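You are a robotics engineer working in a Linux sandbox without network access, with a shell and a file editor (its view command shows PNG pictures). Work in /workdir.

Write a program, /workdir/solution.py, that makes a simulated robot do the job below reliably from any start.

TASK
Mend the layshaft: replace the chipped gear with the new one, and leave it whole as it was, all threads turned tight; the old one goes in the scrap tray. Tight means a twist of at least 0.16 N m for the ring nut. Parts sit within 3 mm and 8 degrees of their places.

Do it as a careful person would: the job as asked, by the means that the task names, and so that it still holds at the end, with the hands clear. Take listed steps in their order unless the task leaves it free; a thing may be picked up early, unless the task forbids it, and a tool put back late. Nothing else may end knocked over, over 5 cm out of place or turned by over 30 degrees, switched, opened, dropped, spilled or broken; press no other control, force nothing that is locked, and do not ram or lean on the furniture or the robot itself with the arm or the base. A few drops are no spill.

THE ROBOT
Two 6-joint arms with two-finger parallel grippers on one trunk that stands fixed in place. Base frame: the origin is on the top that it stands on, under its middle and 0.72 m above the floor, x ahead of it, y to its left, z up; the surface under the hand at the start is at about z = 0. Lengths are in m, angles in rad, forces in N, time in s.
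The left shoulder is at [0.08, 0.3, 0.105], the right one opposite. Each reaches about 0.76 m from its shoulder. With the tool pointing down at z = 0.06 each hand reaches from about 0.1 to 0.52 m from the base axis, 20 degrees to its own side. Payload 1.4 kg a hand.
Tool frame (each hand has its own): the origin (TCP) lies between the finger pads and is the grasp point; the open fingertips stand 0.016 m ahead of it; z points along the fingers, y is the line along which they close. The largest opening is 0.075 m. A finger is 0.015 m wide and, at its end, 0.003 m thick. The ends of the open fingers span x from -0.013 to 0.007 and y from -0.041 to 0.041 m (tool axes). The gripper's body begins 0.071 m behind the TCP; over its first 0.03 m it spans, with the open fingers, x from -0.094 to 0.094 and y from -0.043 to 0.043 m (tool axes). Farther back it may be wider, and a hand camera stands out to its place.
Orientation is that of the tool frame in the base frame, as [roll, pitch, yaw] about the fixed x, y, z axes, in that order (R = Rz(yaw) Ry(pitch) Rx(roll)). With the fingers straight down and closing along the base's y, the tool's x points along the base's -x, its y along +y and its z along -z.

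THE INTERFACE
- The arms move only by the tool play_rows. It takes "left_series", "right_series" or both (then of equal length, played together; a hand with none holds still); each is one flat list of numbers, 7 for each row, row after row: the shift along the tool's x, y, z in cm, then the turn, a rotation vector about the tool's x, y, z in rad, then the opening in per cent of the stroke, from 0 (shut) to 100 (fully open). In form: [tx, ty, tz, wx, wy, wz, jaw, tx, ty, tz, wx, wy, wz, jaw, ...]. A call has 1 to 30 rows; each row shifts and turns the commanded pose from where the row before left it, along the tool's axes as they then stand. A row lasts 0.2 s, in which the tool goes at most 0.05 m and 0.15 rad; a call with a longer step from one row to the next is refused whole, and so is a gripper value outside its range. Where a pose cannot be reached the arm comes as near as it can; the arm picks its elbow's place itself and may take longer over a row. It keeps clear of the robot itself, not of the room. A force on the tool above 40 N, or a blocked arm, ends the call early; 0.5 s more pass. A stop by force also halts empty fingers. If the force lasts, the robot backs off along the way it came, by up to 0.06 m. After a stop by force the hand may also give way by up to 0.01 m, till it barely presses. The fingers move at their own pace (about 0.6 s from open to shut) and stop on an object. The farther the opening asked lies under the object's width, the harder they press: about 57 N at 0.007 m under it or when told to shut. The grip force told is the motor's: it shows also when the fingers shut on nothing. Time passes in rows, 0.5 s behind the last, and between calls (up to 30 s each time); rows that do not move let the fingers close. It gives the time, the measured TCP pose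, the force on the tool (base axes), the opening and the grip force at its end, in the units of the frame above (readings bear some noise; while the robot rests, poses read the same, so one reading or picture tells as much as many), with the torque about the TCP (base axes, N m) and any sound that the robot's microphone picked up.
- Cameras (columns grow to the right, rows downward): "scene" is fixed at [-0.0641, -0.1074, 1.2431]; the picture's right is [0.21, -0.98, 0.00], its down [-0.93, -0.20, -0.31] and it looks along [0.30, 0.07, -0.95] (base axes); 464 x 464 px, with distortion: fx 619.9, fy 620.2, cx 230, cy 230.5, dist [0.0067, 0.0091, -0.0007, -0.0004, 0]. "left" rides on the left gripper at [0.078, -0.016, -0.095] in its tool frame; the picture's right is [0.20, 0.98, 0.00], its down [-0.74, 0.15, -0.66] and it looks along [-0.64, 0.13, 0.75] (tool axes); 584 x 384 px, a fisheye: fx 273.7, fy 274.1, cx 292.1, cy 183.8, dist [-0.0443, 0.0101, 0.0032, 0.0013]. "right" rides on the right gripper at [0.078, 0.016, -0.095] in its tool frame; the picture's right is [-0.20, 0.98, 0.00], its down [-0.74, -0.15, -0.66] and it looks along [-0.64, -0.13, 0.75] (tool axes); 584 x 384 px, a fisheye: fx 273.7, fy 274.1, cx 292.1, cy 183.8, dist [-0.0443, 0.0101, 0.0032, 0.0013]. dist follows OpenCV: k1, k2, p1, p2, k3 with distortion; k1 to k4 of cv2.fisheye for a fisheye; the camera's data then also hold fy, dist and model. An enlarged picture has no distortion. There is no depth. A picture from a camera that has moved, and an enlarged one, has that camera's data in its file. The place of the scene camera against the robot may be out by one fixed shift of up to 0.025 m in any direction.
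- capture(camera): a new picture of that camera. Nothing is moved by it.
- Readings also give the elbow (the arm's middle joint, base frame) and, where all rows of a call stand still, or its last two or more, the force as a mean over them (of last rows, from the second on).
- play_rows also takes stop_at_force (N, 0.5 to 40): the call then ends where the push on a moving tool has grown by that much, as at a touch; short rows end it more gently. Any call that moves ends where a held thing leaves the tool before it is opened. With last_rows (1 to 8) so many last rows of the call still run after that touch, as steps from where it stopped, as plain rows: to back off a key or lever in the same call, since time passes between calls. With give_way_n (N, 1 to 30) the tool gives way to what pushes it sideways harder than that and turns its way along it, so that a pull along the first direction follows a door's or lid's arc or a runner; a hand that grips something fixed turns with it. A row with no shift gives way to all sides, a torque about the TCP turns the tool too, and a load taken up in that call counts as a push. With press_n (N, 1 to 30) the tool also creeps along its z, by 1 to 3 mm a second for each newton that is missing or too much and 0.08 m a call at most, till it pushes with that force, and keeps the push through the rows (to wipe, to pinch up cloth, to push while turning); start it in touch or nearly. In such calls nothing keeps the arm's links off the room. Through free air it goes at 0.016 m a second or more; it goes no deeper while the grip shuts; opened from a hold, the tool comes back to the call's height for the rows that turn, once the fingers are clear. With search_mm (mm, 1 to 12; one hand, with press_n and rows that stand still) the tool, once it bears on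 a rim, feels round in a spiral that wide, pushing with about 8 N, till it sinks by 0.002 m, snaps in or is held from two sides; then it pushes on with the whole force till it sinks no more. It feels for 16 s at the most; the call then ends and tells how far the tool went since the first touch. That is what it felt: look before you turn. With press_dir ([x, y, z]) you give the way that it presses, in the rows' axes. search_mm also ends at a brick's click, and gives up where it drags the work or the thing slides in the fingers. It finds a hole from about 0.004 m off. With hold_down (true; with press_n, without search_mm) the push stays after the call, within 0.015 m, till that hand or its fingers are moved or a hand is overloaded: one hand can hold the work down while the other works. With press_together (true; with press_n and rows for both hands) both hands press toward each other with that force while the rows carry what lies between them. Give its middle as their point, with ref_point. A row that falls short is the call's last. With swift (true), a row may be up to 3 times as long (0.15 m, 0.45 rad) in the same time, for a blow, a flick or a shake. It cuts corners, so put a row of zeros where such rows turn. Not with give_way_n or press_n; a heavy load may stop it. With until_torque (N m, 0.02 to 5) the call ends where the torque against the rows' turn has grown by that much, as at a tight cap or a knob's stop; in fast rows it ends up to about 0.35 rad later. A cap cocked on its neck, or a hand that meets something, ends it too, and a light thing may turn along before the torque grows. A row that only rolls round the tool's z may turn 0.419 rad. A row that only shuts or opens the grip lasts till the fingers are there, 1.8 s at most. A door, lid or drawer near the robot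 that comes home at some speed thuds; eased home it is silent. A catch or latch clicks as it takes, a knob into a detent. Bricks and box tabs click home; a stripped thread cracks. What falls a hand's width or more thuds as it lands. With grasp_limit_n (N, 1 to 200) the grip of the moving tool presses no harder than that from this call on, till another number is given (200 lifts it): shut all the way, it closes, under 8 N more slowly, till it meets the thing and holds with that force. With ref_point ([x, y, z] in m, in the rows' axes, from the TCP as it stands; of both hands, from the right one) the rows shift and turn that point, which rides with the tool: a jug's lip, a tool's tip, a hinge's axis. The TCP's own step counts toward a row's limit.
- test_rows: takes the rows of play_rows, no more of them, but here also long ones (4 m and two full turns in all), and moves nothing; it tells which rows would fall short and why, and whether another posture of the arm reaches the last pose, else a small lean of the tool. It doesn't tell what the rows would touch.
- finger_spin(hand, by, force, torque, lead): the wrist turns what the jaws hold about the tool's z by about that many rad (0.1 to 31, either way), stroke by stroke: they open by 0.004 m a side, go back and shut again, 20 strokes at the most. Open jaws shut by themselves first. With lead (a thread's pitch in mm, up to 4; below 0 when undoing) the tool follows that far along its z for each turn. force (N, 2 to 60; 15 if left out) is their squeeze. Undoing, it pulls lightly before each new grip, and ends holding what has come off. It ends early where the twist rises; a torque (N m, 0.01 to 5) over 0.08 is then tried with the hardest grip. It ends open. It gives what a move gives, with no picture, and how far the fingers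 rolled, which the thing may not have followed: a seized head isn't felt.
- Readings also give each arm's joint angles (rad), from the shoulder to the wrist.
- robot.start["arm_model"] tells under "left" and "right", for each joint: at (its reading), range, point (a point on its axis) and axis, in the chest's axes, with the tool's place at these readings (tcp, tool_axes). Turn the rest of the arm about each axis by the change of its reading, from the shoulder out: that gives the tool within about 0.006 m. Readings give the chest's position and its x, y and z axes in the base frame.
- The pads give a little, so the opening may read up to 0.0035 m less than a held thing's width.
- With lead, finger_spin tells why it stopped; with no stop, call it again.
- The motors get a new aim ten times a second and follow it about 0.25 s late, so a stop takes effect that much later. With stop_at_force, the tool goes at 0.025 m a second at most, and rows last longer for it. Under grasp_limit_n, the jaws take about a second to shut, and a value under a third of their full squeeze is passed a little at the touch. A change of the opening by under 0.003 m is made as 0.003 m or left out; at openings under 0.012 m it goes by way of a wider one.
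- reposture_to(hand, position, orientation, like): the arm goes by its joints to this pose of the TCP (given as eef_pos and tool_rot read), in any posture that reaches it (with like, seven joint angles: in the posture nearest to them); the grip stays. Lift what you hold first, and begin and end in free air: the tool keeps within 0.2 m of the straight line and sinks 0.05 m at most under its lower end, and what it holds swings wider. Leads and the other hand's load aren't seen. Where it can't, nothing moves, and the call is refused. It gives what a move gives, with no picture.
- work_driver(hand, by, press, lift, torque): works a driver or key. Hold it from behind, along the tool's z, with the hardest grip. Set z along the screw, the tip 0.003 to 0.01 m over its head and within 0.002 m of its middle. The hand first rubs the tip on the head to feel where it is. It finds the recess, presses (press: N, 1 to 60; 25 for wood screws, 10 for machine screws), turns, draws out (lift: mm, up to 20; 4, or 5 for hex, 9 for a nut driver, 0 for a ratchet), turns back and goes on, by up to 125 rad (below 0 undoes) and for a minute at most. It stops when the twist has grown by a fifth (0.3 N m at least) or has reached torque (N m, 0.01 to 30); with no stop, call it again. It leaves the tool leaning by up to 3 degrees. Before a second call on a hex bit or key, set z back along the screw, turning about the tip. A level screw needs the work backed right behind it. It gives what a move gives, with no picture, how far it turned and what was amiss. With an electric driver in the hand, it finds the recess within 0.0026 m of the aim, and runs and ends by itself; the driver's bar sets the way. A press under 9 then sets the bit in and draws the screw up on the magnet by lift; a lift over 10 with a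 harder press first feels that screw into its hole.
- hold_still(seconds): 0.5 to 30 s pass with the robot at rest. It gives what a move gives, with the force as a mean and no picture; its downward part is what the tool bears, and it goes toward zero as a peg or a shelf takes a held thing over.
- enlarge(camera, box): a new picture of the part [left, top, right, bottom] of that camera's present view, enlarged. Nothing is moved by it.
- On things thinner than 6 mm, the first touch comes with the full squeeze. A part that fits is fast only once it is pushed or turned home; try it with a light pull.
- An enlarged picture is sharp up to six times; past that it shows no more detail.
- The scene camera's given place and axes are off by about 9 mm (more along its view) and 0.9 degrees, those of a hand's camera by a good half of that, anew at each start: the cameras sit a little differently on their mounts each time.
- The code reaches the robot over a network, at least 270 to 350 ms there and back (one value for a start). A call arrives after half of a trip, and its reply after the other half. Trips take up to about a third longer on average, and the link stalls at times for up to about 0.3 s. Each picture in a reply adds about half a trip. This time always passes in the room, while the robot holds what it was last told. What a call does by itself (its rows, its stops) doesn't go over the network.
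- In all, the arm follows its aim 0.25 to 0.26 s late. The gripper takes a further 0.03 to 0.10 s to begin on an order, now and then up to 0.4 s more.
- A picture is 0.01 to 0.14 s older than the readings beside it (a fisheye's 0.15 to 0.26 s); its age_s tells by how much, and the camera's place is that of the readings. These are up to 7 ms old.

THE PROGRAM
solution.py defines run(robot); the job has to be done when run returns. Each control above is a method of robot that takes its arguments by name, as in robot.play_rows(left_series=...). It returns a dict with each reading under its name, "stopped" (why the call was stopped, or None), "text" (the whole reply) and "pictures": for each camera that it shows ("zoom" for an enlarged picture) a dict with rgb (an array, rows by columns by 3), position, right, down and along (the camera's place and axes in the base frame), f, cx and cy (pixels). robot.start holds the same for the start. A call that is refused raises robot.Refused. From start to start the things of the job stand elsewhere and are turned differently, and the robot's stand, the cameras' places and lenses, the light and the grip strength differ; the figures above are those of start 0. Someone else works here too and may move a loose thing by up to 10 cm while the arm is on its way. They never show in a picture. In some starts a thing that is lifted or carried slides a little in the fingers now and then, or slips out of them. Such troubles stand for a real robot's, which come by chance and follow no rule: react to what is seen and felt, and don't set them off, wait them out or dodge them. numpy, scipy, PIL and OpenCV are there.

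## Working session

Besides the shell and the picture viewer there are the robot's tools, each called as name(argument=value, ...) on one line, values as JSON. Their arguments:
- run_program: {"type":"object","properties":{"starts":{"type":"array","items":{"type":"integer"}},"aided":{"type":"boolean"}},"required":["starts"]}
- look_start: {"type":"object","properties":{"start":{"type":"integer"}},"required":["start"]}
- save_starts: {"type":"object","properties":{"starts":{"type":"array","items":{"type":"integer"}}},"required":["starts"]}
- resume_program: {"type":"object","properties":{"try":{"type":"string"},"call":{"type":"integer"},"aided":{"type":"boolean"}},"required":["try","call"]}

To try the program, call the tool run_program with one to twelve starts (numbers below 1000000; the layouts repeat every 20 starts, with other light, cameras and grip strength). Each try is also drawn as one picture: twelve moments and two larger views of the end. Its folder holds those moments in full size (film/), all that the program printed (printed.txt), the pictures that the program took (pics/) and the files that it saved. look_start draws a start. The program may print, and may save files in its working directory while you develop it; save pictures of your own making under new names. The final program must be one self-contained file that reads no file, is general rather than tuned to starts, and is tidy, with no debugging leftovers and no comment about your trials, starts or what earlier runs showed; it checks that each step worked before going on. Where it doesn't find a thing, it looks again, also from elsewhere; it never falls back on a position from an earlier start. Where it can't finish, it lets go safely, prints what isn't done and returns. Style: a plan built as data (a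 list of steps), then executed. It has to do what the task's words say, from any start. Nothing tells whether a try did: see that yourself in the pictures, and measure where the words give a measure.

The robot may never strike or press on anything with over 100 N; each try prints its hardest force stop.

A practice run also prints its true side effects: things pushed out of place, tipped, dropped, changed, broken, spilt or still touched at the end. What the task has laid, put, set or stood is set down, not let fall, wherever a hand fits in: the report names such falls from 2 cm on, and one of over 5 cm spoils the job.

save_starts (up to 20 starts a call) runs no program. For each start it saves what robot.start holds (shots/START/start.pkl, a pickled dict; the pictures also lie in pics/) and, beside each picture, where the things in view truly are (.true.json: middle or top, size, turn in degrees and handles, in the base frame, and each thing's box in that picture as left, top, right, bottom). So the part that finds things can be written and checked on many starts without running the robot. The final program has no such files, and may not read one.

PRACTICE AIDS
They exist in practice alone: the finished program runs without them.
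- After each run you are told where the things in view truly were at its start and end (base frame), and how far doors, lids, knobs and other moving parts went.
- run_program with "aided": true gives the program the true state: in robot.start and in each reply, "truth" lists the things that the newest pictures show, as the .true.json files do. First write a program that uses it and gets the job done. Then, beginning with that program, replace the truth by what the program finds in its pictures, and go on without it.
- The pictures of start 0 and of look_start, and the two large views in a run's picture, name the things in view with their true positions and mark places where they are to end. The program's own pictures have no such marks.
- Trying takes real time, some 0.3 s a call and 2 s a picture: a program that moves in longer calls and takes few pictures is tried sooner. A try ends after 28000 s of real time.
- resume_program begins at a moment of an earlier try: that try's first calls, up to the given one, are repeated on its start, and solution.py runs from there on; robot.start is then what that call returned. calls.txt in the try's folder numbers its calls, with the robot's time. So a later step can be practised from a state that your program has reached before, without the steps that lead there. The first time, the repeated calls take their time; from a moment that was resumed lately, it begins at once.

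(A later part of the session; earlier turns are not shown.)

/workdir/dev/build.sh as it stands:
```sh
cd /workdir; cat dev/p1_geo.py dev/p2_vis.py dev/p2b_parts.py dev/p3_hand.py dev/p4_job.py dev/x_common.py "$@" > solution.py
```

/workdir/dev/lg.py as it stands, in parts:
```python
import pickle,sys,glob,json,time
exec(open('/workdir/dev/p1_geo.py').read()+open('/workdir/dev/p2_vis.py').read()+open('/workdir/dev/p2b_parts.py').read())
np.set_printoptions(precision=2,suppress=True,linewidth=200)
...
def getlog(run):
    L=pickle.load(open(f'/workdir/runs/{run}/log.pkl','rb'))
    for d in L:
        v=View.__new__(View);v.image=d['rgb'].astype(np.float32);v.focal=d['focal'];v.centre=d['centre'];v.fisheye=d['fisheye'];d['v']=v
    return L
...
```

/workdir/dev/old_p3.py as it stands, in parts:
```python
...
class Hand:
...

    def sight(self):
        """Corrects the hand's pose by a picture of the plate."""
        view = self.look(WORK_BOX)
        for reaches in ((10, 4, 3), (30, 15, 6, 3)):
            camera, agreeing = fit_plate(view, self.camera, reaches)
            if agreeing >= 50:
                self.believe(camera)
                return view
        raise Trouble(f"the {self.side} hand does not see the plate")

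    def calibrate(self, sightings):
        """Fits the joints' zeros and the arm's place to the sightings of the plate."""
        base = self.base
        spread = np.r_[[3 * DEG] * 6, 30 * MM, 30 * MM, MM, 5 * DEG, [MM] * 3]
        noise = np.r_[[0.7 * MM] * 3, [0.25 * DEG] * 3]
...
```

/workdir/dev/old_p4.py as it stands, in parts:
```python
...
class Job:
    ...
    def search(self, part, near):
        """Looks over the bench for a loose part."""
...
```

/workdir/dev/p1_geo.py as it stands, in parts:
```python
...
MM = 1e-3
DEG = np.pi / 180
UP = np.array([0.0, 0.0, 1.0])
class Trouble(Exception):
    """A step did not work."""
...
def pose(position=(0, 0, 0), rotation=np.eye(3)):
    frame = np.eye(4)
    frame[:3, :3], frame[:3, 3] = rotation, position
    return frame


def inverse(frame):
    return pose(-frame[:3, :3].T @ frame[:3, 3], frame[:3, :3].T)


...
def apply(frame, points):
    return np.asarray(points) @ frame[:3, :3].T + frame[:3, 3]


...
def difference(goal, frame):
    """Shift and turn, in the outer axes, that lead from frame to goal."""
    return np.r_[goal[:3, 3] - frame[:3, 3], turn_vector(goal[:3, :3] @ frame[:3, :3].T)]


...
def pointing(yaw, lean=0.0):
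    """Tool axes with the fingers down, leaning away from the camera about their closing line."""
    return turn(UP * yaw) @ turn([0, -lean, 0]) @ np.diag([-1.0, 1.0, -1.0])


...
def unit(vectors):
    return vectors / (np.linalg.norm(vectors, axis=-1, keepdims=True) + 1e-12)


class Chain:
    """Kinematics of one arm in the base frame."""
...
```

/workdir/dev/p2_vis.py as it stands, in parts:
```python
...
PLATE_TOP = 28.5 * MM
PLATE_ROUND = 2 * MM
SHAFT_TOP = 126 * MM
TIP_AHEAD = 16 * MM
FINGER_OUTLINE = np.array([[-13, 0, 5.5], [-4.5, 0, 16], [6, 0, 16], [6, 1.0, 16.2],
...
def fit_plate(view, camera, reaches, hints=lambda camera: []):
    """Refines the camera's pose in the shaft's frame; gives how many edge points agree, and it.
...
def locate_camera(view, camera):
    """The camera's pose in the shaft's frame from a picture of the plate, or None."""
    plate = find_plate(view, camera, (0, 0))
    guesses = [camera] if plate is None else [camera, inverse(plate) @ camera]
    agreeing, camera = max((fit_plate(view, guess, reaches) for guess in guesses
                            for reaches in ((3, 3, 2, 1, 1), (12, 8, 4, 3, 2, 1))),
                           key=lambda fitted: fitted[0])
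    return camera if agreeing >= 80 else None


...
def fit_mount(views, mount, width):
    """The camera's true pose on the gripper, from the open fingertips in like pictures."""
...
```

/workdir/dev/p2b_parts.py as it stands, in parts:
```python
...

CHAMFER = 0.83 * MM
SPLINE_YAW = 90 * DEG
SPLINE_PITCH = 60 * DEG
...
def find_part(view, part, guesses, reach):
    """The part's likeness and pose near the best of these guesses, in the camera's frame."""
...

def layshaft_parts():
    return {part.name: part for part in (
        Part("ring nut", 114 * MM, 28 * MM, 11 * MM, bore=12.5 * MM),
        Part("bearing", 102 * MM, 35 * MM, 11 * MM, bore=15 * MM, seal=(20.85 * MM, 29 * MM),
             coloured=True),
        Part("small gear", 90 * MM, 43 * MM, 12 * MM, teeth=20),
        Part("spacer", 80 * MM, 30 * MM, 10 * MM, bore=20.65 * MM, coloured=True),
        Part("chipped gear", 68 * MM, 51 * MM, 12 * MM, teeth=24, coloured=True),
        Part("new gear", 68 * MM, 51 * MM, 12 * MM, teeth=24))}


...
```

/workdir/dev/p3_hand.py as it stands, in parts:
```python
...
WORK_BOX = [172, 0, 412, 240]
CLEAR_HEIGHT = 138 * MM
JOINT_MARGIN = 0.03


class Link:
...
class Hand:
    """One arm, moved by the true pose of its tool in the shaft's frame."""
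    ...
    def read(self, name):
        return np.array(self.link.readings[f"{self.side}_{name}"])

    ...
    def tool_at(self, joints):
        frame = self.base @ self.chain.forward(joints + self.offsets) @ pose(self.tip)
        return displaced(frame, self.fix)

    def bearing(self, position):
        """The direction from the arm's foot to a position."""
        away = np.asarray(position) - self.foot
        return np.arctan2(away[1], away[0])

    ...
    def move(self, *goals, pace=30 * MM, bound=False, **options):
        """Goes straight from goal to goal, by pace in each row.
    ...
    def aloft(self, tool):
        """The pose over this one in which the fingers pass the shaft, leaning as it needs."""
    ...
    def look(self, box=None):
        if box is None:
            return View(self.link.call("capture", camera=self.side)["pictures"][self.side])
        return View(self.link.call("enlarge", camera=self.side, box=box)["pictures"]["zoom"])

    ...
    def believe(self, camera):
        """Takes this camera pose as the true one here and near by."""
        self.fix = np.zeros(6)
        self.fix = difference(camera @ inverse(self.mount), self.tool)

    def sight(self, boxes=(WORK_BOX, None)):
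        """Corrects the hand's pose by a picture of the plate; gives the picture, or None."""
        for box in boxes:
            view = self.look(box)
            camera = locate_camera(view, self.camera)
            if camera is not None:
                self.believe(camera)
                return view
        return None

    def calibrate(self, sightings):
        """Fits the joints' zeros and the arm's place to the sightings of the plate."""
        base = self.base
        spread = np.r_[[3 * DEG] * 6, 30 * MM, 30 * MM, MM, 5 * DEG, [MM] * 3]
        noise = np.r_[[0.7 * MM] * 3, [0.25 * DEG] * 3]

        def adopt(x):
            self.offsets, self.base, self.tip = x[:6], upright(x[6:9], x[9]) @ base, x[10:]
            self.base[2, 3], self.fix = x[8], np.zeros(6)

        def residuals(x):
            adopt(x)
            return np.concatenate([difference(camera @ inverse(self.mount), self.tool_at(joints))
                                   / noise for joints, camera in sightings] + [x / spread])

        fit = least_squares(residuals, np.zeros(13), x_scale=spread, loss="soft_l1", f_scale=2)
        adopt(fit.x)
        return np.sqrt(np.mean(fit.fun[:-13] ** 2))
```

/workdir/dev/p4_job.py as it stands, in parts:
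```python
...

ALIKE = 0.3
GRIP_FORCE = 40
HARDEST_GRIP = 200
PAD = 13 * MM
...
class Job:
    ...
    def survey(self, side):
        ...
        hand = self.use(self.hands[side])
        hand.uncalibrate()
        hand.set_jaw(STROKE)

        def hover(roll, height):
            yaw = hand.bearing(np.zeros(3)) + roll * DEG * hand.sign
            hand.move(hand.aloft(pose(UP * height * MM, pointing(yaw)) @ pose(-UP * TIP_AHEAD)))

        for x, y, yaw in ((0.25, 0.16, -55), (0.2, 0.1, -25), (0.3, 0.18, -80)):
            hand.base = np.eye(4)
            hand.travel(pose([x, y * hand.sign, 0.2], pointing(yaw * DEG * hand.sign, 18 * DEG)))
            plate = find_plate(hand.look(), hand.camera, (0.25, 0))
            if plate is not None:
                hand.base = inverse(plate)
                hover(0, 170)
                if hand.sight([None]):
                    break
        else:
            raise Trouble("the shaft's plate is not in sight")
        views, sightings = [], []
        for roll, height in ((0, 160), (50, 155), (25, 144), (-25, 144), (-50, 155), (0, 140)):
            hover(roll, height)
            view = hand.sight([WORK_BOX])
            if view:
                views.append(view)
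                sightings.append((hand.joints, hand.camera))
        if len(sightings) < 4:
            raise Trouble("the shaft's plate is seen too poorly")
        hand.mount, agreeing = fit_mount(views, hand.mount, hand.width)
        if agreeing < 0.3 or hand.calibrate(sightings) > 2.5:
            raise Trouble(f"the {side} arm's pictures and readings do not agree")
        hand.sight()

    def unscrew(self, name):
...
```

```bash
cd /workdir; python3 - <<'E'
s=open('dev/p2b_parts.py').read()
s=s.replace('''def layshaft_parts():''','''def anchor_camera(view, camera, nut):
    """Sharpens a camera pose by where the seated nut shows; None if the two do not agree."""
    score, frame = find_part(view, nut, [inverse(camera) @ nut.frame], 12 * MM)
    top = apply(frame, UP * nut.height)

    def hints(moved):
        gap = apply(inverse(moved) @ nut.frame, UP * nut.height) - top
        return np.r_[np.cross(gap, unit(top)) / (0.05 * MM), gap @ unit(top) / (0.5 * MM)]
    agreeing, camera = fit_plate(view, camera, (8, 5, 3, 2, 1, 1), hints)
    return camera if score > ALIKE and agreeing >= PLATE_POINTS else None


def layshaft_parts():''')
s=s.replace('''CHAMFER = 0.83 * MM
''','''ALIKE = 0.3
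CHAMFER = 0.83 * MM
''')
open('dev/p2b_parts.py','w').write(s)
s=open('dev/p2_vis.py').read()
s=s.replace("return camera if agreeing >= 80 else None","return camera if agreeing >= PLATE_POINTS else None")
s=s.replace("PLATE_ROUND = 2 * MM\n","PLATE_ROUND = 2 * MM\nPLATE_POINTS = 70\n")
open('dev/p2_vis.py','w').write(s)
s=open('dev/p3_hand.py').read()
old=s[s.index('    def sight('):s.index('    def calibrate(')]
new='''    def sight(self):
        """Corrects the calibrated hand's pose by a picture of the plate."""
        self.fix = np.zeros(6)
        expected = self.camera
        for box in (WORK_BOX, None):
            view = self.look(box)
            camera = locate_camera(view, expected)
            if camera is not None:
                self.believe(fit_plate(view, camera, (2, 2, 1),
                                       lambda moved: difference(moved, expected) / PLAY)[1])
                return
        raise Trouble("the shaft's plate is not in sight")

'''
s=s.replace(old,new)
s=s.replace("JOINT_MARGIN = 0.03\n","JOINT_MARGIN = 0.03\nPLAY = np.r_[[0.35 * MM] * 3, [0.12 * DEG] * 3]\n")
open('dev/p3_hand.py','w').write(s)
s=open('dev/p4_job.py').read()
s=s.replace("ALIKE = 0.3\n","")
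old=s[s.index("            if plate is not None:\n                hand.base = inverse(plate)"):s.index("        if len(sightings) < 4")]
new='''            if plate is not None:
                hand.base = inverse(plate)
                if sighting(0, 170, None):
                    break
        else:
            raise Trouble("the shaft's plate is not in sight")
        sightings = list(filter(None, (sighting(roll, height, WORK_BOX) for roll, height in (
            (0, 160), (50, 155), (25, 144), (-25, 144), (-50, 155), (0, 140)))))
'''
s=s.replace(old,new)
old=s[s.index("        def hover(roll, height):"):s.index("        for x, y, yaw in ((0.25")]
new='''        def sighting(roll, height, box):
            yaw = hand.bearing(np.zeros(3)) + roll * DEG * hand.sign
            hand.move(hand.aloft(pose(UP * height * MM, pointing(yaw)) @ pose(-UP * TIP_AHEAD)))
            view = hand.look(box)
            camera = locate_camera(view, hand.camera)
            if camera is not None and box:
                camera = anchor_camera(view, camera, self.parts["ring nut"])
            if camera is None:
                return None
            hand.believe(camera)
            return view, hand.joints, camera

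'''
s=s.replace(old,new)
s=s.replace("fit_mount(views, hand.mount, hand.width)","fit_mount([view for view, *_ in sightings], hand.mount, hand.width)")
s=s.replace('''do not agree")
        hand.sight()
''','''do not agree")
''')
open('dev/p4_job.py','w').write(s)
s=open('dev/p3_hand.py').read()
s=s.replace("/ noise for joints, camera in sightings]","/ noise for _, joints, camera in sightings]")
open('dev/p3_hand.py','w').write(s)
E
cat > dev/t15.py <<'E'
exec(open('/workdir/dev/lg.py').read());exec(open('/workdir/dev/p3_hand.py').read())
nut=layshaft_parts()['ring nut'];E=[]
def hand_of(run,side):
    st=pickle.load(open(f'/workdir/runs/{run}/state.pkl','rb'));v=pickle.loads(st[max(st)])['hands'][side]
    h=Hand.__new__(Hand);h.__dict__.update(v);h.chain=Chain.__new__(Chain);h.chain.__dict__.update(v['chain']);return h
rows=[]
for run in sorted(glob.glob('/workdir/runs/016_*')):
    run=run.split('/')[-1];L=getlog(run)
    for side in('right','left'):
        D=[d for d in L if d['side']==side and 'fit' in d and d['v'].image.shape[0]>500][:6]
        A=[locate_camera(d['v'],d['cam']) for d in D];A=[None if a is None else anchor_camera(d['v'],a,nut) for a,d in zip(A,D)];h=hand_of(run,side)
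        D=[d for d,a in zip(D,A) if a is not None];A=[a for a in A if a is not None]
        S=[(0,d['q'],a) for d,a in zip(D,A)]
        b0=h.base.copy();r=h.calibrate(S)
        out=[]
        for k in range(len(S)):
            h.base=b0.copy();h.calibrate(S[:k]+S[k+1:]);d=D[k];c0=h.tool_at(d['q'])@h.mount
            res=[c0,locate_camera(d['v'],c0)]
            if res[1] is None: res[1]=c0;print('none')
            res.append(fit_plate(d['v'],res[1],(2,2,1),lambda c:difference(c,c0)/PLAY)[1])
            out.append([np.linalg.norm((apply(A[k]@inverse(c),UP*.125)-UP*.125)[:2])*1e3 for c in res])
        rows+=out
        if r>.85 or len(A)<6 or np.max(out,0)[2]>.9: print(run[4:],side,'calib %.2f'%r,len(A),np.max(out,0))
rows=np.array(rows);print(np.sqrt((rows**2).mean(0)),np.percentile(rows,95,0),rows.max(0))
E
python3 dev/t15.py
```

```text
start15 left calib 0.82 6 [1.65 2.4  1.7 ]
start5 left calib 0.87 6 [2.01 1.45 0.69]
[1.19 0.51 0.37] [1.97 1.01 0.62] [2.31 2.4  1.7 ]
```

```bash
cd /workdir; python3 - <<'E'
s=open('dev/p3_hand.py').read()
s=s.replace('''        """Corrects the calibrated hand's pose by a picture of the plate."""''','''        """Takes out the joints' play by a picture of the plate, where enough of that shows."""''')
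s=s.replace('''                return
        raise Trouble("the shaft's plate is not in sight")
''','''                return
''')
open('dev/p3_hand.py','w').write(s)
E
sh dev/build.sh; python3 -c "import solution"
```

```text
(no output)
```

run_program(starts=[0,1,5,8,13,15], aided=true)

```text
start 0: the program ran to its end; ended at 995 s after 524 calls; force stops 0; side effects: none; picture: runs/017_start0/film.png
truly, at the start (base frame, m): large gear middle [0.32, 0.05, 0.052], turned -90.0 degrees; new gear middle [0.428, -0.064, 0.018], turned 107.0 degrees; small gear middle [0.32, 0.05, 0.096], turned -90.0 degrees; bronze spacer middle [0.32, 0.05, 0.063], turned -90.0 degrees; shaft bearing middle [0.32, 0.05, 0.108], turned -90.0 degrees; ring nut middle [0.32, 0.05, 0.119], turned -90.0 degrees; chipped gear middle [0.32, 0.05, 0.074], turned -90.0 degrees; scrap tray top [0.28, -0.1, 0.016], turned -9.0 degrees; scrap tray middle [0.28, -0.1, 0.026], turned -9.0 degrees; gearbox board middle [0.325, 0.05, 0.01], turned -90.0 degrees; splined shaft middle [0.32, 0.05, 0.069], turned -90.0 degrees; mudguard middle [0.503, -0.598, 0.069], turned -90.0 degrees; leaflet middle [0.617, 0.019, 0.133], turned -81.0 degrees; old engine middle [0.336, -0.706, 0.132], turned -90.0 degrees; polish pot middle [0.656, -0.645, 0.015], turned -90.0 degrees
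truly, at the end (base frame, m): large gear middle [0.32, 0.05, 0.052], turned -90.0 degrees; new gear middle [0.32, 0.05, 0.074], turned 150.0 degrees; small gear middle [0.32, 0.051, 0.096], turned -90.0 degrees; bronze spacer middle [0.319, 0.051, 0.085], turned -90.0 degrees; shaft bearing middle [0.32, 0.05, 0.108], turned -86.0 degrees; ring nut middle [0.32, 0.05, 0.119], turned -53.0 degrees; chipped gear middle [0.283, -0.101, 0.022], turned -101.0 degrees; scrap tray top [0.281, -0.101, 0.016], turned -9.0 degrees; scrap tray middle [0.281, -0.101, 0.026], turned -9.0 degrees; gearbox board middle [0.325, 0.05, 0.01], turned -90.0 degrees; splined shaft middle [0.32, 0.05, 0.069], turned -90.0 degrees; mudguard middle [0.503, -0.598, 0.069], turned -90.0 degrees; leaflet middle [0.617, 0.019, 0.133], turned -81.0 degrees; old engine middle [0.336, -0.706, 0.132], turned -90.0 degrees; polish pot middle [0.656, -0.645, 0.015], turned -90.0 degrees
256 mount new gear : the new gear slipped out of the fingers
340 mount bearing : the bearing slipped out of the fingers
375 screw_on ring nut : the ring nut slipped out of the fingers
calls 524 pics 142 cpu 63

start 1: the program ran to its end; ended at 847 s after 476 calls; force stops 0; side effects: none; picture: runs/017_start1/film.png
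truly, at the start (base frame, m): large gear middle [0.32, -0.05, 0.052], turned -90.0 degrees; new gear middle [0.413, -0.199, 0.018], turned 161.0 degrees; small gear middle [0.32, -0.05, 0.096], turned -90.0 degrees; bronze spacer middle [0.32, -0.05, 0.063], turned -90.0 degrees; shaft bearing middle [0.32, -0.05, 0.108], turned -90.0 degrees; ring nut middle [0.32, -0.05, 0.119], turned -90.0 degrees; chipped gear middle [0.32, -0.05, 0.074], turned -90.0 degrees; scrap tray top [0.249, -0.203, 0.016], turned -88.0 degrees; scrap tray middle [0.249, -0.203, 0.026], turned -88.0 degrees; leaflet middle [0.601, -0.133, 0.133], turned -91.0 degrees; splined shaft middle [0.32, -0.05, 0.069], turned -90.0 degrees; gearbox board middle [0.325, -0.05, 0.01], turned -90.0 degrees; mudguard middle [0.503, -0.698, 0.069], turned -90.0 degrees
truly, at the end (base frame, m): large gear middle [0.32, -0.05, 0.052], turned -90.0 degrees; new gear middle [0.32, -0.05, 0.074], turned -150.0 degrees; small gear middle [0.32, -0.05, 0.096], turned -90.0 degrees; bronze spacer middle [0.32, -0.05, 0.063], turned -90.0 degrees; bronze spacer middle [0.32, -0.05, 0.085], turned -89.0 degrees; shaft bearing middle [0.32, -0.05, 0.108], turned -71.0 degrees; ring nut middle [0.234, -0.127, 0.026], turned -135.0 degrees; chipped gear middle [0.252, -0.203, 0.022], turned -107.0 degrees; scrap tray top [0.25, -0.205, 0.016], turned -88.0 degrees; scrap tray middle [0.25, -0.205, 0.026], turned -88.0 degrees; leaflet middle [0.601, -0.133, 0.133], turned -91.0 degrees; splined shaft middle [0.32, -0.05, 0.069], turned -90.0 degrees; gearbox board middle [0.325, -0.05, 0.01], turned -90.0 degrees; mudguard middle [0.503, -0.698, 0.069], turned -90.0 degrees
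43 unscrew ring nut : the fingers missed the ring nut
159 unscrew ring nut : there is no free place on the mat
185 unscrew ring nut : there is no free place on the mat
204 unscrew ring nut : the ring nut slipped out of the fingers
221 unscrew ring nut : there is no free place on the mat
228 let_go : the ring nut is not where it should be
424 screw_on ring nut : the fingers missed the ring nut
436 screw_on ring nut : the fingers missed the ring nut
441 screw_on ring nut : the ring nut is not where it should be
449 screw_on ring nut : the ring nut is not where it should be
467 screw_on ring nut : the fingers missed the ring nut
472 screw_on ring nut : the ring nut is not where it should be
Not done: screw_on ring nut
calls 476 pics 134 cpu 60

start 5: the program ran to its end; ended at 1106 s after 538 calls; force stops 0; side effects: none; picture: runs/017_start5/film.png
truly, at the start (base frame, m): large gear middle [0.32, -0.05, 0.052], turned -90.0 degrees; new gear middle [0.435, -0.104, 0.018], turned 156.0 degrees; small gear middle [0.32, -0.05, 0.096], turned -90.0 degrees; bronze spacer middle [0.32, -0.05, 0.063], turned -90.0 degrees; shaft bearing middle [0.32, -0.05, 0.108], turned -90.0 degrees; ring nut middle [0.32, -0.05, 0.119], turned -90.0 degrees; chipped gear middle [0.32, -0.05, 0.074], turned -90.0 degrees; scrap tray top [0.34, -0.34, 0.016], turned -90.0 degrees; scrap tray middle [0.34, -0.34, 0.026], turned -90.0 degrees; leaflet middle [0.606, -0.112, 0.133], turned -89.0 degrees; splined shaft middle [0.32, -0.05, 0.069], turned -90.0 degrees; gearbox board middle [0.325, -0.05, 0.01], turned -90.0 degrees; mudguard middle [0.503, -0.698, 0.069], turned -90.0 degrees
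truly, at the end (base frame, m): large gear middle [0.32, -0.05, 0.052], turned -90.0 degrees; new gear middle [0.32, -0.05, 0.074], turned 150.0 degrees; small gear middle [0.32, -0.05, 0.096], turned -90.0 degrees; bronze spacer middle [0.32, -0.05, 0.063], turned -90.0 degrees; bronze spacer middle [0.32, -0.05, 0.085], turned -88.0 degrees; shaft bearing middle [0.32, -0.05, 0.108], turned -89.0 degrees; ring nut middle [0.32, -0.05, 0.119], turned 67.0 degrees; chipped gear middle [0.339, -0.342, 0.022], turned -143.0 degrees; scrap tray top [0.339, -0.344, 0.016], turned -90.0 degrees; scrap tray middle [0.339, -0.344, 0.026], turned -90.0 degrees; leaflet middle [0.606, -0.112, 0.133], turned -89.0 degrees; splined shaft middle [0.32, -0.05, 0.069], turned -90.0 degrees; gearbox board middle [0.325, -0.05, 0.01], turned -90.0 degrees; mudguard middle [0.503, -0.698, 0.069], turned -90.0 degrees
137 unscrew ring nut : there is no free place on the mat
157 unscrew ring nut : there is no free place on the mat
176 unscrew ring nut : there is no free place on the mat
208 unscrew ring nut : there is no free place on the mat
215 let_go : the ring nut is not where it should be
231 set_aside bearing : the fingers missed the bearing
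403 screw_on ring nut : the ring nut is not where it should be
calls 538 pics 147 cpu 66

start 8: the program ran to its end; ended at 971 s after 484 calls; force stops 0; side effects: none; picture: runs/017_start8/film.png
truly, at the start (base frame, m): large gear middle [0.27, -0.05, 0.052], turned -90.0 degrees; new gear middle [0.306, -0.187, 0.018], turned 165.0 degrees; small gear middle [0.27, -0.05, 0.096], turned -90.0 degrees; shaft bearing middle [0.27, -0.05, 0.108], turned -90.0 degrees; ring nut middle [0.27, -0.05, 0.119], turned -90.0 degrees; chipped gear middle [0.27, -0.05, 0.074], turned -90.0 degrees; scrap tray top [0.29, -0.34, 0.016], turned -90.0 degrees; scrap tray middle [0.29, -0.34, 0.026], turned -90.0 degrees; leaflet middle [0.545, -0.073, 0.133], turned -87.0 degrees; splined shaft middle [0.27, -0.05, 0.069], turned -90.0 degrees; gearbox board middle [0.275, -0.05, 0.01], turned -90.0 degrees; mudguard middle [0.453, -0.698, 0.069], turned -90.0 degrees
truly, at the end (base frame, m): large gear middle [0.27, -0.05, 0.052], turned -90.0 degrees; new gear middle [0.27, -0.05, 0.074], turned -150.0 degrees; small gear middle [0.27, -0.05, 0.096], turned -90.0 degrees; bronze spacer middle [0.27, -0.051, 0.085], turned -90.0 degrees; shaft bearing middle [0.27, -0.05, 0.108], turned -90.0 degrees; ring nut middle [0.27, -0.05, 0.119], turned -170.0 degrees; chipped gear middle [0.292, -0.34, 0.022], turned -154.0 degrees; scrap tray top [0.29, -0.34, 0.016], turned -90.0 degrees; scrap tray middle [0.29, -0.34, 0.026], turned -90.0 degrees; leaflet middle [0.545, -0.073, 0.133], turned -87.0 degrees; splined shaft middle [0.27, -0.05, 0.069], turned -90.0 degrees; gearbox board middle [0.275, -0.05, 0.01], turned -90.0 degrees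; mudguard middle [0.453, -0.698, 0.069], turned -90.0 degrees
185 set_aside small gear : the small gear slipped out of the fingers
307 mount small gear : the small gear slipped out of the fingers
calls 484 pics 126 cpu 62

start 13: the program ran to its end; ended at 1027 s after 497 calls; force stops 0; side effects: none; picture: runs/017_start13/film.png
truly, at the start (base frame, m): large gear middle [0.27, 0.05, 0.052], turned -90.0 degrees; new gear middle [0.361, -0.097, 0.018], turned -174.0 degrees; small gear middle [0.27, 0.05, 0.096], turned -90.0 degrees; bronze spacer middle [0.27, 0.05, 0.085], turned -90.0 degrees; shaft bearing middle [0.27, 0.05, 0.108], turned -90.0 degrees; ring nut middle [0.27, 0.05, 0.119], turned -90.0 degrees; chipped gear middle [0.27, 0.05, 0.074], turned -90.0 degrees; scrap tray top [0.29, -0.24, 0.016], turned -90.0 degrees; scrap tray middle [0.29, -0.24, 0.026], turned -90.0 degrees; leaflet middle [0.541, 0.041, 0.133], turned -89.0 degrees; gearbox board middle [0.275, 0.05, 0.01], turned -90.0 degrees; splined shaft middle [0.27, 0.05, 0.069], turned -90.0 degrees; mudguard middle [0.453, -0.598, 0.069], turned -90.0 degrees; polish pot middle [0.606, -0.645, 0.015], turned -90.0 degrees; old engine middle [0.286, -0.706, 0.132], turned -90.0 degrees
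truly, at the end (base frame, m): large gear middle [0.27, 0.05, 0.052], turned -90.0 degrees; new gear middle [0.27, 0.05, 0.074], turned -150.0 degrees; small gear middle [0.27, 0.05, 0.096], turned -91.0 degrees; bronze spacer middle [0.27, 0.051, 0.085], turned -89.0 degrees; shaft bearing middle [0.27, 0.05, 0.108], turned -91.0 degrees; ring nut middle [0.27, 0.05, 0.119], turned -40.0 degrees; chipped gear middle [0.285, -0.242, 0.022], turned -134.0 degrees; scrap tray top [0.29, -0.24, 0.016], turned -90.0 degrees; scrap tray middle [0.29, -0.24, 0.026], turned -90.0 degrees; leaflet middle [0.541, 0.041, 0.133], turned -89.0 degrees; gearbox board middle [0.275, 0.05, 0.01], turned -90.0 degrees; splined shaft middle [0.27, 0.05, 0.069], turned -90.0 degrees; mudguard middle [0.453, -0.598, 0.069], turned -90.0 degrees; polish pot middle [0.606, -0.645, 0.015], turned -90.0 degrees; old engine middle [0.286, -0.706, 0.132], turned -90.0 degrees
181 set_aside small gear : something lies where the small gear was to go
341 screw_on ring nut : the fingers missed the ring nut
346 screw_on ring nut : the ring nut is not where it should be
calls 497 pics 136 cpu 58

start 15: the program ran to its end; ended at 797 s after 432 calls; force stops 1, the hardest at 40 N; side effects: none; picture: runs/017_start15/film.png
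truly, at the start (base frame, m): large gear middle [0.32, 0.0, 0.052], turned -90.0 degrees; new gear middle [0.424, -0.1, 0.018], turned 12.0 degrees; small gear middle [0.32, 0.0, 0.096], turned -90.0 degrees; shaft bearing middle [0.32, 0.0, 0.108], turned -90.0 degrees; ring nut middle [0.32, 0.0, 0.119], turned -90.0 degrees; chipped gear middle [0.32, 0.0, 0.074], turned -90.0 degrees; scrap tray top [0.386, -0.246, 0.016], turned -175.0 degrees; scrap tray middle [0.386, -0.246, 0.026], turned -175.0 degrees; gearbox board middle [0.325, 0.0, 0.01], turned -90.0 degrees; splined shaft middle [0.32, 0.0, 0.069], turned -90.0 degrees; leaflet middle [0.585, -0.012, 0.133], turned -90.0 degrees; mudguard middle [0.503, -0.648, 0.069], turned -90.0 degrees
truly, at the end (base frame, m): large gear middle [0.32, 0.0, 0.052], turned -90.0 degrees; new gear middle [0.32, 0.0, 0.074], turned 29.0 degrees; small gear middle [0.32, 0.0, 0.096], turned -90.0 degrees; bronze spacer middle [0.319, 0.0, 0.085], turned -60.0 degrees; shaft bearing middle [0.32, 0.0, 0.108], turned -60.0 degrees; ring nut middle [0.49, -0.142, 0.014], turned -179.0 degrees; chipped gear middle [0.38, -0.249, 0.022], turned -140.0 degrees; scrap tray top [0.386, -0.246, 0.016], turned -175.0 degrees; scrap tray middle [0.386, -0.246, 0.026], turned -175.0 degrees; gearbox board middle [0.325, 0.0, 0.01], turned -90.0 degrees; splined shaft middle [0.32, 0.0, 0.069], turned -90.0 degrees; leaflet middle [0.622, -0.008, 0.133], turned -85.0 degrees; mudguard middle [0.503, -0.648, 0.069], turned -90.0 degrees
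145 unscrew ring nut : there is no free place on the mat
164 unscrew ring nut : there is no free place on the mat
302 mount small gear : the small gear is not where it should be
319 mount small gear : the left hand does not reach a pose
374 screw_on ring nut : the ring nut is not where it should be
387 screw_on ring nut : the ring nut is not where it should be
395 screw_on ring nut : the ring nut is not where it should be
411 screw_on ring nut : the ring nut slipped out of the fingers
420 screw_on ring nut : the ring nut is not where it should be
428 screw_on ring nut : the right hand was stopped on its way
Not done: screw_on ring nut
calls 432 pics 133 cpu 66
```

```bash
cd /workdir; cat > dev/dbg.py <<'E'
import sys,re
run,a,b=sys.argv[1],int(sys.argv[2]),int(sys.argv[3]);skip=sys.argv[4] if len(sys.argv)>4 else None
n=0
for l in open(f'/workdir/runs/{run}/debug.txt'):
    m=re.match(r'\s*(?:STEP |TROUBLE )?(\d+) ',l)
    if m: n=int(m.group(1))
    if a<=n<=b and not (skip and re.search(skip,l)):
        l=re.sub(r'(-?\d+\.\d)\d+',r'\1',l) if not l.strip().startswith('#') else re.sub(r'(?<=[\[ ])(-?\d+\.\d)\d(?=[^\[]*\])',r'\1',l)
        l=re.sub(r'\s+',' ',l).replace('[ ','[').replace(' ]',']')
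        print(l[:210])
E
python3 dev/dbg.py 017_start1 36 60; grep -E "calib|mount \[" runs/017_start1/debug.txt
```

```text
 36 park/travel l p [76.2 346.1 110.9] yaw -1 ln 4 lag [2.1 0.7 -3.1 -0.1 -0.1 -0.7] F [-1.1 -0.6 1.] Mz 0.0 w 75.1 0.0 
 37 stance/travel r p [-2.9 5.5 139.1] yaw 47 ln 2 lag [2.7 -4.9 -1.0 -2.1 -0.6 0.3] F [0.6 1.3 -0.3] Mz -0.0 w 38.1 0.0 
 38 unscrew/stroke r p [-17.1 -6.7 121.9] yaw -12 ln 4 lag [16.0 6.2 -5.9 1.7 -3.8 -0.7] F [2.5 5.5 1.4] Mz 0.0 w 38.1 0.7 
 #16 plate [2 31 49 49] [-3.0 -0.0 0.4 0.5 -0.0 0.2] 
 #17 ring nut 0.35 [0.7 0.4 113.6] tilt [0.3 0.0] yaw 90.0 in tool [-18.8 9.7 22.6] true [0. 0. 113.5] -90.0 0 
 41 stroke/settle r p [-17.0 -5.0 120.4] yaw -12 ln 4 lag [15.9 4.9 -4.3 0.5 -3.9 -0.2] F [-0.5 5.9 7.] Mz 0.0 w 38.1 0.4 
 42 stroke/settle r p [15.8 0.8 113.3] yaw -12 ln 4 lag [-14.6 -0.8 2.7 0. 4.1 0.1] F [-0.3 0.4 2.4] Mz 0.0 w 38.1 0.0 
 43 unscrew/stroke/set_jaw r p [22.9 0.7 111.4] yaw -13 ln 6 lag [-21.4 -0.8 4.6 0.2 5.5 0.5] F [-2.3 -2.7 -1.7] Mz 0.0 w 0.0 43.0 
TROUBLE 43 the fingers missed the ring nut 
STEP 43 let_go cpu 7 t 65.8 
 44 attempt/let_go/set_jaw r p [22.5 0.4 112.0] yaw -13 ln 6 lag [-20.9 -0.5 4.0 0.3 5.5 0.4] F [1.6 0. 0.8] Mz 0.0 w 11.8 0.0 
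 45 attempt/let_go r p [22.6 0.4 138.2] yaw -13 ln 6 lag [-0.0 -0.0 -0.2 -0.1 0.1 0.] F [-5.1 -4.2 -3.5] Mz 0.0 w 11.8 0.0 
 46 attempt/let_go/set_jaw r p [21.7 0.9 137.4] yaw -13 ln 5 lag [0.7 -0.5 0.5 0.0 -0.1 0.1] F [2. 1. 1.9] Mz 0.0 w 74.7 0.1 
STEP 46 unscrew ring nut cpu 7 t 69.8 
 47 stance/travel r p [6.2 5. 137.5] yaw 47 ln 2 lag [-5.9 -4.6 0.4 -1.2 1.0 0.4] F [4.2 3. 1.8] Mz 0.0 w 37.7 0.1 
 48 unscrew/stroke r p [-6.3 -2.4 116.4] yaw -12 ln 2 lag [5.8 2.2 -0.7 0.6 -1.6 -0.4] F [2. 1.9 0.1] Mz 0.0 w 37.7 0.1 
 #18 plate [30 50 50 56] [-2.8 -0.1 0.2 0.1 -0.0 0.2] 
 #19 ring nut 0.40 [0.5 0.0 113.4] tilt [0.5 -0.2] yaw 90.0 in tool [-6.3 4.9 19.1] true [0. 0. 113.5] -90.0 0 
 51 stroke/settle r p [-2.0 -2.0 115.7] yaw -12 ln 0 lag [2.0 2.0 0.3 0.2 0.1 -0.0] F [6. 4.4 2.1] Mz 0.0 w 37.7 0.0 
 52 stroke/settle r p [1.7 -0.6 117.2] yaw -12 ln 0 lag [-1.6 0.6 -1.2 0.0 0.2 0.0] F [-5.7 -4.7 -3.3] Mz -0.0 w 37.7 0.0 
 53 unscrew/stroke/set_jaw r p [3.0 0.8 118.0] yaw -13 ln 1 lag [-2.9 -0.7 -2.0 -0.3 0.5 0.2] F [3.1 3.4 4.] Mz 0.0 w 26.3 55.2 
 54 unscrew/stroke r p [0.5 2.3 118.6] yaw 107 ln 1 lag [-0.6 -2.0 -2.2 -1.0 -0.1 0.9] F [3.2 5.9 7.] Mz -0.1 w 26.3 54.7 
 55 unscrew/stroke/set_jaw r p [0.9 -0.3 116.9] yaw 107 ln 0 lag [-0.9 0.4 -0.5 -0.3 0.0 0.6] F [1.6 1. 1.8] Mz -0.0 w 38.5 0.0 
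 56 unscrew/stroke r p [1.5 -1.2 115.2] yaw -12 ln 1 lag [-1.5 1.1 1.2 0.6 -0.0 -0.7] F [3.4 4.1 2.6] Mz -0.0 w 38.5 0.1 
 57 stroke/settle r p [0.1 -0.3 116.9] yaw -13 ln 0 lag [-0.0 0.3 -0.5 0.2 0.3 0.3] F [1.6 1.6 1.] Mz -0.0 w 38.5 0.0 
 58 unscrew/stroke/set_jaw r p [0.6 1.7 117.0] yaw -13 ln 0 lag [-0.5 -1.6 -0.6 -0.3 0.2 0.3] F [3.2 2.4 0.2] Mz 0.0 w 26.6 54.7 
 59 unscrew/stroke r p [0.2 1.4 118.6] yaw 106 ln 0 lag [-0.2 -1.3 -1.7 -0.4 0.0 1.4] F [3.3 6.6 0.3] Mz -0.1 w 26.6 54.8 
 60 unscrew/stroke/set_jaw r p [0.1 1.0 118.5] yaw 107 ln 1 lag [-0.1 -0.8 -1.7 -0.5 0.1 1.0] F [2.7 2.7 0.3] Mz -0.0 w 37.7 0.0 
    mount [ 3.27  8.59  3.65  0.32 -0.54  0.3 ] 0.91
    calib 0.86 [ 0.4   0.86 -0.57  4.09  2.23 -0.46] [ 1.3  -1.1  -0.18] [-305.47   40.46    0.07]
    mount [ 3.96 -2.72  3.41 -0.29 -0.27 -0.41] 0.95
    calib 0.51 [ 1.1  -0.58  0.72 -1.77  3.32 -0.45] [-0.22  0.45  0.23] [-326.44   47.07   -0.09]
```

```bash
cd /workdir; python3 dev/dbg.py 017_start1 140 245 'stroke|plate'
```

```text
 142 attempt/unscrew r p [0.1 -0.6 123.3] yaw 107 ln 0 lag [-0.0 0.5 3.7 0.2 0.1 0.5] F [-3.2 -8.4 -7.3] Mz 0.0 w 26.6 55.3 
 143 attempt/unscrew r p [0.5 -0.7 123.3] yaw 107 ln 0 lag [-0.4 0.7 -0.7 0.1 0.3 0.4] F [6.4 6.1 4.6] Mz -0.0 w 26.6 55.0 
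 #31 ring nut 0.42 [0.0 0.3 121.5] tilt [0.8 0.1] yaw 0.0 in tool [-0.3 -1.9 17.5] true [0. 0. 121.5] -109.0 0 
 151 attempt/unscrew r p [0.7 -0.3 127.0] yaw 107 ln 0 lag [-0.7 0.4 1.3 -0.4 0.2 0.6] F [2.9 2.8 0.4] Mz -0.0 w 26.6 55.1 
 152 attempt/unscrew r p [0.8 -0.3 124.5] yaw 107 ln 0 lag [-0.7 0.4 -0.6 -0.3 0.2 0.6] F [3.3 4. 2.3] Mz -0.0 w 26.6 54.6 
 157 attempt/unscrew r p [1.5 0.0 129.1] yaw 107 ln 1 lag [-1.4 -0.1 -0.2 0.1 0.4 0.1] F [-3.1 -5.9 -3.5] Mz -0.0 w 26.6 55.3 
 158 unscrew/feel r p [1.0 1.2 139.1] yaw 108 ln 0 lag [-0.9 -1.2 -1.1 0.1 0.4 -0.0] F [-3.5 -6.1 -4.5] Mz -0.0 w 26.6 55.0 
 #32 ring nut 0.40 [0.5 3.6 135.5] tilt [-0.3 -0.1] yaw 119.6 in tool [-2.4 -0.2 19.5] true [1. 2. 136.5] 130.0 1 
TROUBLE 159 there is no free place on the mat 
STEP 159 let_go cpu 11 t 337.5 
 160 let_go/feel r p [1.2 -0.7 123.8] yaw 108 ln 1 lag [-0.9 0.7 0.0 0.3 0.6 0.0] F [-5.3 -5.8 -4.1] Mz -0.0 w 26.6 54.8 stopped in row 8 (right hand): the force on the tool changed by as much as was asked; the
 161 let_go/feel r p [1.5 -1.3 124.0] yaw 108 ln 1 lag [-1.2 1.4 -0.1 0.2 0.6 -0.1] F [-4.2 -4.8 -5.2] Mz 0.0 w 26.6 55.5 stopped in row 3 (right hand): the force on the tool changed by as much as was asked; th
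 162 let_go/release/set_jaw r p [1.1 -0. 124.3] yaw 108 ln 1 lag [-0.9 0.0 -0.4 0.3 0.5 -0.1] F [-1.2 -2.5 -1.] Mz -0.0 w 38.5 0.0 
 163 let_go/release r p [1.3 -0.4 137.9] yaw 108 ln 1 lag [-1.0 0.4 0.0 0.3 0.5 -0.2] F [-3.2 -4. -2.6] Mz -0.0 w 38.5 0.1 
 164 let_go/release/set_jaw r p [-0.0 -0.1 136.8] yaw 108 ln 0 lag [0.2 0.2 1.1 0.2 0.1 -0.1] F [3.4 4. 2.5] Mz 0.0 w 75.1 0.1 
 #34 ring nut 0.49 [0.0 0.0 121.3] tilt [0.1 0.4] yaw 119.7 in tool [-0.2 -1.3 30.8] true [0. 0. 121.5] 130.0 0 
 167 attempt/let_go/set_jaw r p [-1.2 -0.6 135.7] yaw 108 ln 1 lag [0.4 0.5 1.5 0.2 0.1 -0.2] F [3. 3.6 2.1] Mz -0.0 w 75.1 0.1 
 168 attempt/let_go r p [-0.0 -0.3 138.3] yaw 108 ln 1 lag [-1.0 -0.2 -0.3 -0.2 0.2 0.1] F [-0.6 -0.6 -1.7] Mz -0.0 w 75.1 0.1 
 169 attempt/let_go/set_jaw r p [-0.0 -0.3 138.3] yaw 108 ln 1 lag [-1.0 -0.2 -0.3 -0.2 0.2 0.1] F [-1.3 -1.8 -2.3] Mz -0.0 w 75.1 0.0 
STEP 169 unscrew ring nut cpu 12 t 350.1 
 170 stance/travel r p [3.3 4.3 138.1] yaw 48 ln 1 lag [-3.1 -4.1 -0.1 -0.7 0.6 -0.6] F [0.2 0.6 0.1] Mz 0.0 w 38.1 0.0 
 #36 ring nut 0.44 [0.2 0.4 121.5] tilt [0.3 -0.0] yaw 119.7 in tool [-1.9 4.6 19.2] true [0. 0. 121.5] 130.0 0 
 177 attempt/unscrew r p [-0.1 0.6 125.6] yaw 106 ln 0 lag [0.1 -0.4 2.8 -0.4 -0.1 1.5] F [-1.5 -1. -0.4] Mz -0.0 w 26.3 54.5 
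 178 attempt/unscrew r p [-0.4 1.0 124.5] yaw 107 ln 1 lag [0.4 -0.8 -0.5 -0.5 0.1 0.9] F [4. 4.2 4.8] Mz -0.0 w 26.3 54.8 
 183 attempt/unscrew r p [1.6 0.5 129.1] yaw 107 ln 0 lag [-1.5 -0.5 -0.3 0.1 0.2 0.2] F [-1.6 -2.1 -1.8] Mz -0.0 w 26.3 54.8 
 184 unscrew/feel r p [1.5 0.3 139.6] yaw 107 ln 0 lag [-1.3 -0.2 -1.6 -0.1 0.4 0.1] F [-2.9 -3.1 -3.2] Mz -0.0 w 26.3 55.1 
 #37 ring nut 0.40 [1.3 0.5 136.0] tilt [-0.0 0.2] yaw 119.6 in tool [-0.2 0.1 19.6] true [1. 1. 136.5] -105.0 1 
TROUBLE 185 there is no free place on the mat 
STEP 185 let_go cpu 13 t 383.5 
 186 let_go/feel r p [0.6 -0.0 125.2] yaw 108 ln 0 lag [-0.3 0.0 -0.2 0.0 0.3 0.0] F [-4.1 -5.7 -3.6] Mz 0.0 w 26.3 55.5 stopped in row 8 (right hand): the force on the tool changed by as much as was asked; the
 187 let_go/feel r p [0.9 -0.2 124.8] yaw 108 ln 0 lag [-0.6 0.2 0.2 0.0 0.4 0.0] F [-4.2 -5.7 -4.1] Mz 0.0 w 26.3 55.2 stopped in row 3 (right hand): the force on the tool changed by as much as was asked; the 
 188 let_go/release/set_jaw r p [0.9 1.0 125.1] yaw 108 ln 1 lag [-0.6 -0.9 -0.0 -0.0 0.5 -0.1] F [-3.2 -3.8 -2.] Mz 0.0 w 38.5 0.0 
 189 let_go/release r p [0.9 1.0 136.6] yaw 108 ln 1 lag [-0.6 -0.9 1.3 0.0 0.4 -0.1] F [-3.1 -4.5 -2.4] Mz 0.0 w 38.5 0.1 
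 190 let_go/release/set_jaw r p [1.9 0.7 137.1] yaw 108 ln 1 lag [-1.6 -0.6 0.8 -0.2 0.4 0.0] F [-2. -2.3 -0.3] Mz -0.0 w 75.1 0.0 
 #39 ring nut 0.50 [0.2 -0.4 121.4] tilt [0.2 0.3] yaw 119.7 in tool [1.0 0.9 31.6] true [0. 0. 121.5] -105.0 0 
 193 attempt/let_go/set_jaw r p [0.9 1. 136.4] yaw 108 ln 0 lag [-1.6 -0.7 1.4 -0.1 0.4 0.0] F [-0.3 -1.2 -0.3] Mz -0.0 w 75.1 0.1 
 194 attempt/let_go r p [0.6 0.6 138.8] yaw 108 ln 0 lag [0.2 0.3 -0.8 0.0 -0.0 -0.] F [-3.3 -4. -3.4] Mz 0.0 w 75.1 0.0 
 195 attempt/let_go/set_jaw r p [0.9 1.0 138.8] yaw 108 ln 0 lag [-0.0 -0.0 -0.8 -0.0 0.0 0.] F [-3.4 -4.6 -3.1] Mz -0.0 w 75.1 0.0 
STEP 195 unscrew ring nut cpu 13 t 396.3 
 196 stance/travel r p [1.0 3.2 137.3] yaw 48 ln 1 lag [-0.9 -3.1 0.6 -0.3 0.5 -0.6] F [2.7 4.2 2.1] Mz 0.0 w 38.1 0.1 
 #41 ring nut 0.43 [0.4 0.3 121.1] tilt [0.5 -0.5] yaw 119.7 in tool [-0.8 4.3 19.2] true [0. 0. 121.5] -105.0 0 
 203 attempt/unscrew r p [9.8 18.8 125.2] yaw 107 ln 5 lag [-9.4 -17.5 2.8 -4.7 1.5 0.7] F [2.8 4.3 -0.2] Mz -0.0 w 0.0 42.1 
 204 unscrew/feel r p [9.1 16.6 135.9] yaw 107 ln 5 lag [-8.7 -15.3 2.0 -4.6 1.4 0.7] F [-3.8 -3.6 -3.4] Mz 0.0 w 0.0 43.0 EXC 
TROUBLE 204 the ring nut slipped out of the fingers 
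STEP 204 let_go cpu 14 t 415.6 
 205 attempt/let_go/set_jaw r p [9.5 15.6 136.6] yaw 107 ln 4 lag [-9.0 -14.4 1.4 -4.1 1.7 0.6] F [-3.1 -2.6 -2.5] Mz -0.0 w 11.8 0.0 
 206 attempt/let_go r p [9.9 16.1 138.1] yaw 107 ln 5 lag [-0.3 -0.5 -0.1 -0.0 0.0 -0.] F [-3.8 -5.3 -2.8] Mz -0.0 w 11.8 0.0 
 207 attempt/let_go/set_jaw r p [9. 15.5 137.7] yaw 107 ln 5 lag [0.5 0.1 0.2 -0.1 -0.0 -0.0] F [-1.7 -2. -3.4] Mz -0.0 w 75.1 0.0 
STEP 207 unscrew ring nut cpu 14 t 419.3 
 208 search_shaft/travel r p [4.0 4.1 136.8] yaw 48 ln 1 lag [-3.7 -3.9 1.2 -0.7 1.0 -0.4] F [-5.7 -6.7 -5.4] Mz 0.0 w 75.1 0.1 
 #43 ring nut 0.36 [-2.1 -0.9 115.9] tilt [-2.4 -3.5] yaw 89.9 in tool [10.1 1.6 36.0] true [0. 0. 121.5] -145.0 0 
 211 stance/travel r p [2.7 4.4 136.9] yaw 47 ln 1 lag [-2.5 -4.2 1.0 -0.9 0.6 0.1] F [-4.4 -3.5 -3.8] Mz -0.0 w 38.1 0.1 
 #45 ring nut 0.43 [0.7 -0.0 120.6] tilt [-0.0 -0.9] yaw 90.0 in tool [-9.2 5.0 15.2] true [0. 0. 121.5] -147.0 0 
 219 attempt/unscrew r p [1.1 0.0 125.8] yaw 107 ln 0 lag [-1.1 0.0 1.6 -0.3 0.2 0.2] F [-3.6 -3.7 -2.5] Mz 0.0 w 26.6 55.0 
 220 unscrew/feel r p [0.6 -1.3 137.9] yaw 107 ln 0 lag [-0.6 1.2 0.0 0.1 0.0 0.2] F [-4.5 -4.6 -3.6] Mz 0.0 w 26.6 55.1 
 #46 ring nut 0.39 [1. -2.7 137.1] tilt [-0.1 0.4] yaw 120.1 in tool [1.4 0.0 16.8] true [-1. -2. 136.5] -29.0 1 
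TROUBLE 221 there is no free place on the mat 
STEP 221 let_go cpu 15 t 442.1 
 222 let_go/feel r p [-0.1 -2.4 126.8] yaw 107 ln 0 lag [0.2 2.3 -0.0 -0.0 0.1 0.2] F [0.9 3.2 2.9] Mz -0.0 w 26.6 55.6 stopped in row 6 (right hand): the force on the tool changed by as much as was asked; the 
 223 let_go/feel r p [-0.0 -1.9 127.2] yaw 107 ln 1 lag [0.1 1.7 -0.3 0.3 0.3 0.1] F [-3.7 -4. -2.3] Mz 0.0 w 26.6 54.6 stopped in row 3 (right hand): the force on the tool changed by as much as was asked; the 
 224 let_go/release/set_jaw r p [-0.0 -1.9 127.8] yaw 107 ln 1 lag [0.2 1.8 -1.0 0.2 0.4 0.1] F [-0.1 -0.2 -0.9] Mz 0.0 w 37.7 0.1 
 225 let_go/release r p [0.4 -2.4 138.6] yaw 107 ln 0 lag [-0.3 2.2 -0.6 0.3 0.3 0.2] F [-3.4 -3.4 -2.9] Mz -0.0 w 37.7 0.0 
 226 let_go/release/set_jaw r p [0.9 -1.8 138.4] yaw 107 ln 1 lag [-0.8 1.5 -0.4 0.6 0.1 0.2] F [0.9 1.4 1.9] Mz 0.0 w 74.7 0.2 
 #48 ring nut 0.00 [0.1 -16.6 128.9] tilt [0.8 2.6] yaw 120.2 in tool [13.5 3.1 25.5] true [-85. -76. 20.5] -135.0 90 
TROUBLE 228 the ring nut is not where it should be 
STEP 228 unscrew ring nut cpu 16 t 450.0 
 229 search_shaft/travel r p [2.3 1.8 138.5] yaw 48 ln 1 lag [-2.2 -1.6 -0.5 -0.5 0.4 -0.4] F [-6. -4.6 -3.3] Mz 0.0 w 74.7 0.0 
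 #50 ring nut 0.00 [-6.3 -4.1 113.1] tilt [-0.2 0.9] yaw 90.0 in tool [12.9 3.1 41.2] true [-85. -76. 20.5] -135.0 90 
 #51 ring nut 0.23 [-7.5 -3.9 120.9] tilt [1.8 1.0] yaw 90.0 in tool [13.4 4.2 33.5] true [-85. -76. 20.5] -135.0 90 
 #52 ring nut 0.11 [-7.1 -4.5 128.5] tilt [0.6 0.3] yaw 90.0 in tool [13.4 3.5 25.9] true [-85. -76. 20.5] -135.0 90 
 234 lookouts/travel r p [-2.2 -5.5 149.5] yaw 47 ln 7 lag [2.4 1.9 0.4 0.7 -0.6 0.2] F [5. 4.7 1.7] Mz 0.0 w 74.7 0.1 
 #54 ring nut 0.31 [45.7 29.7 35.6] tilt [0.3 -0.3] yaw -0.0 in tool [-44.2 -10.8 136.2] true [-85. -76. 20.5] -135.0 90 
STEP 236 set_aside bearing cpu 17 t 457.9 
 237 park/travel r p [84.5 -248.2 116.9] yaw 3 ln 4 lag [2.7 0.5 -0.1 -0.4 0.3 0.2] F [-0.6 -0.2 0.9] Mz 0.0 w 74.7 0.1 
 238 fetch/travel l p [-0.7 -0.1 138.8] yaw -52 ln 14 lag [1.2 -0.4 -0.8 -0.0 0.1 -0.2] F [-4.9 6. -3.8] Mz 0.0 w 75.1 0.2 
 #56 bearing 0.65 [-0.1 0.6 102.5] tilt [0.0 -0.0] yaw 90.0 in tool [9.1 1.8 51.3] true [0. 0. 102.5] -70.0 0 
 241 set_aside/fetch l p [-0.1 -0.6 119.3] yaw -53 ln 14 lag [0.5 0.0 2.5 -0.1 -0.0 0.1] F [6.4 -8.8 3.3] Mz 0.0 w 48.8 0.0 
 242 fetch/feel l p [0.5 -1.3 102.9] yaw -53 ln 14 lag [-0.1 0.8 3.0 -0.2 -0.0 0.2] F [3.3 -4.9 0.8] Mz 0.0 w 48.8 0.1 
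 243 fetch/settle l p [1.2 -0.6 104.7] yaw -53 ln 14 lag [-0.8 0.1 1.2 -0.0 -0.0 0.1] F [-2.4 1.3 -4.2] Mz -0.0 w 48.8 0.0 
 244 set_aside/fetch/set_jaw l p [0.4 -1.8 106.7] yaw -53 ln 14 lag [-0.0 1.2 -0.8 0.1 -0.0 0.1] F [2.2 -2.6 0.4] Mz 0.0 w 33.7 33.1 
 245 slide/feel l p [0.4 -1.7 144.5] yaw -53 ln 14 lag [-0.0 1.0 -2.2 0.3 0.1 0.2] F [-4.6 6.6 -4.5] Mz 0.0 w 33.7 32.8 
 #57 bearing 0.81 [-0.8 -0.1 140.7] tilt [-0.1 0.3] yaw 89.9 in tool [2.9 -0.0 19.1] true [0. 0. 139.5] -71.0 0 
```

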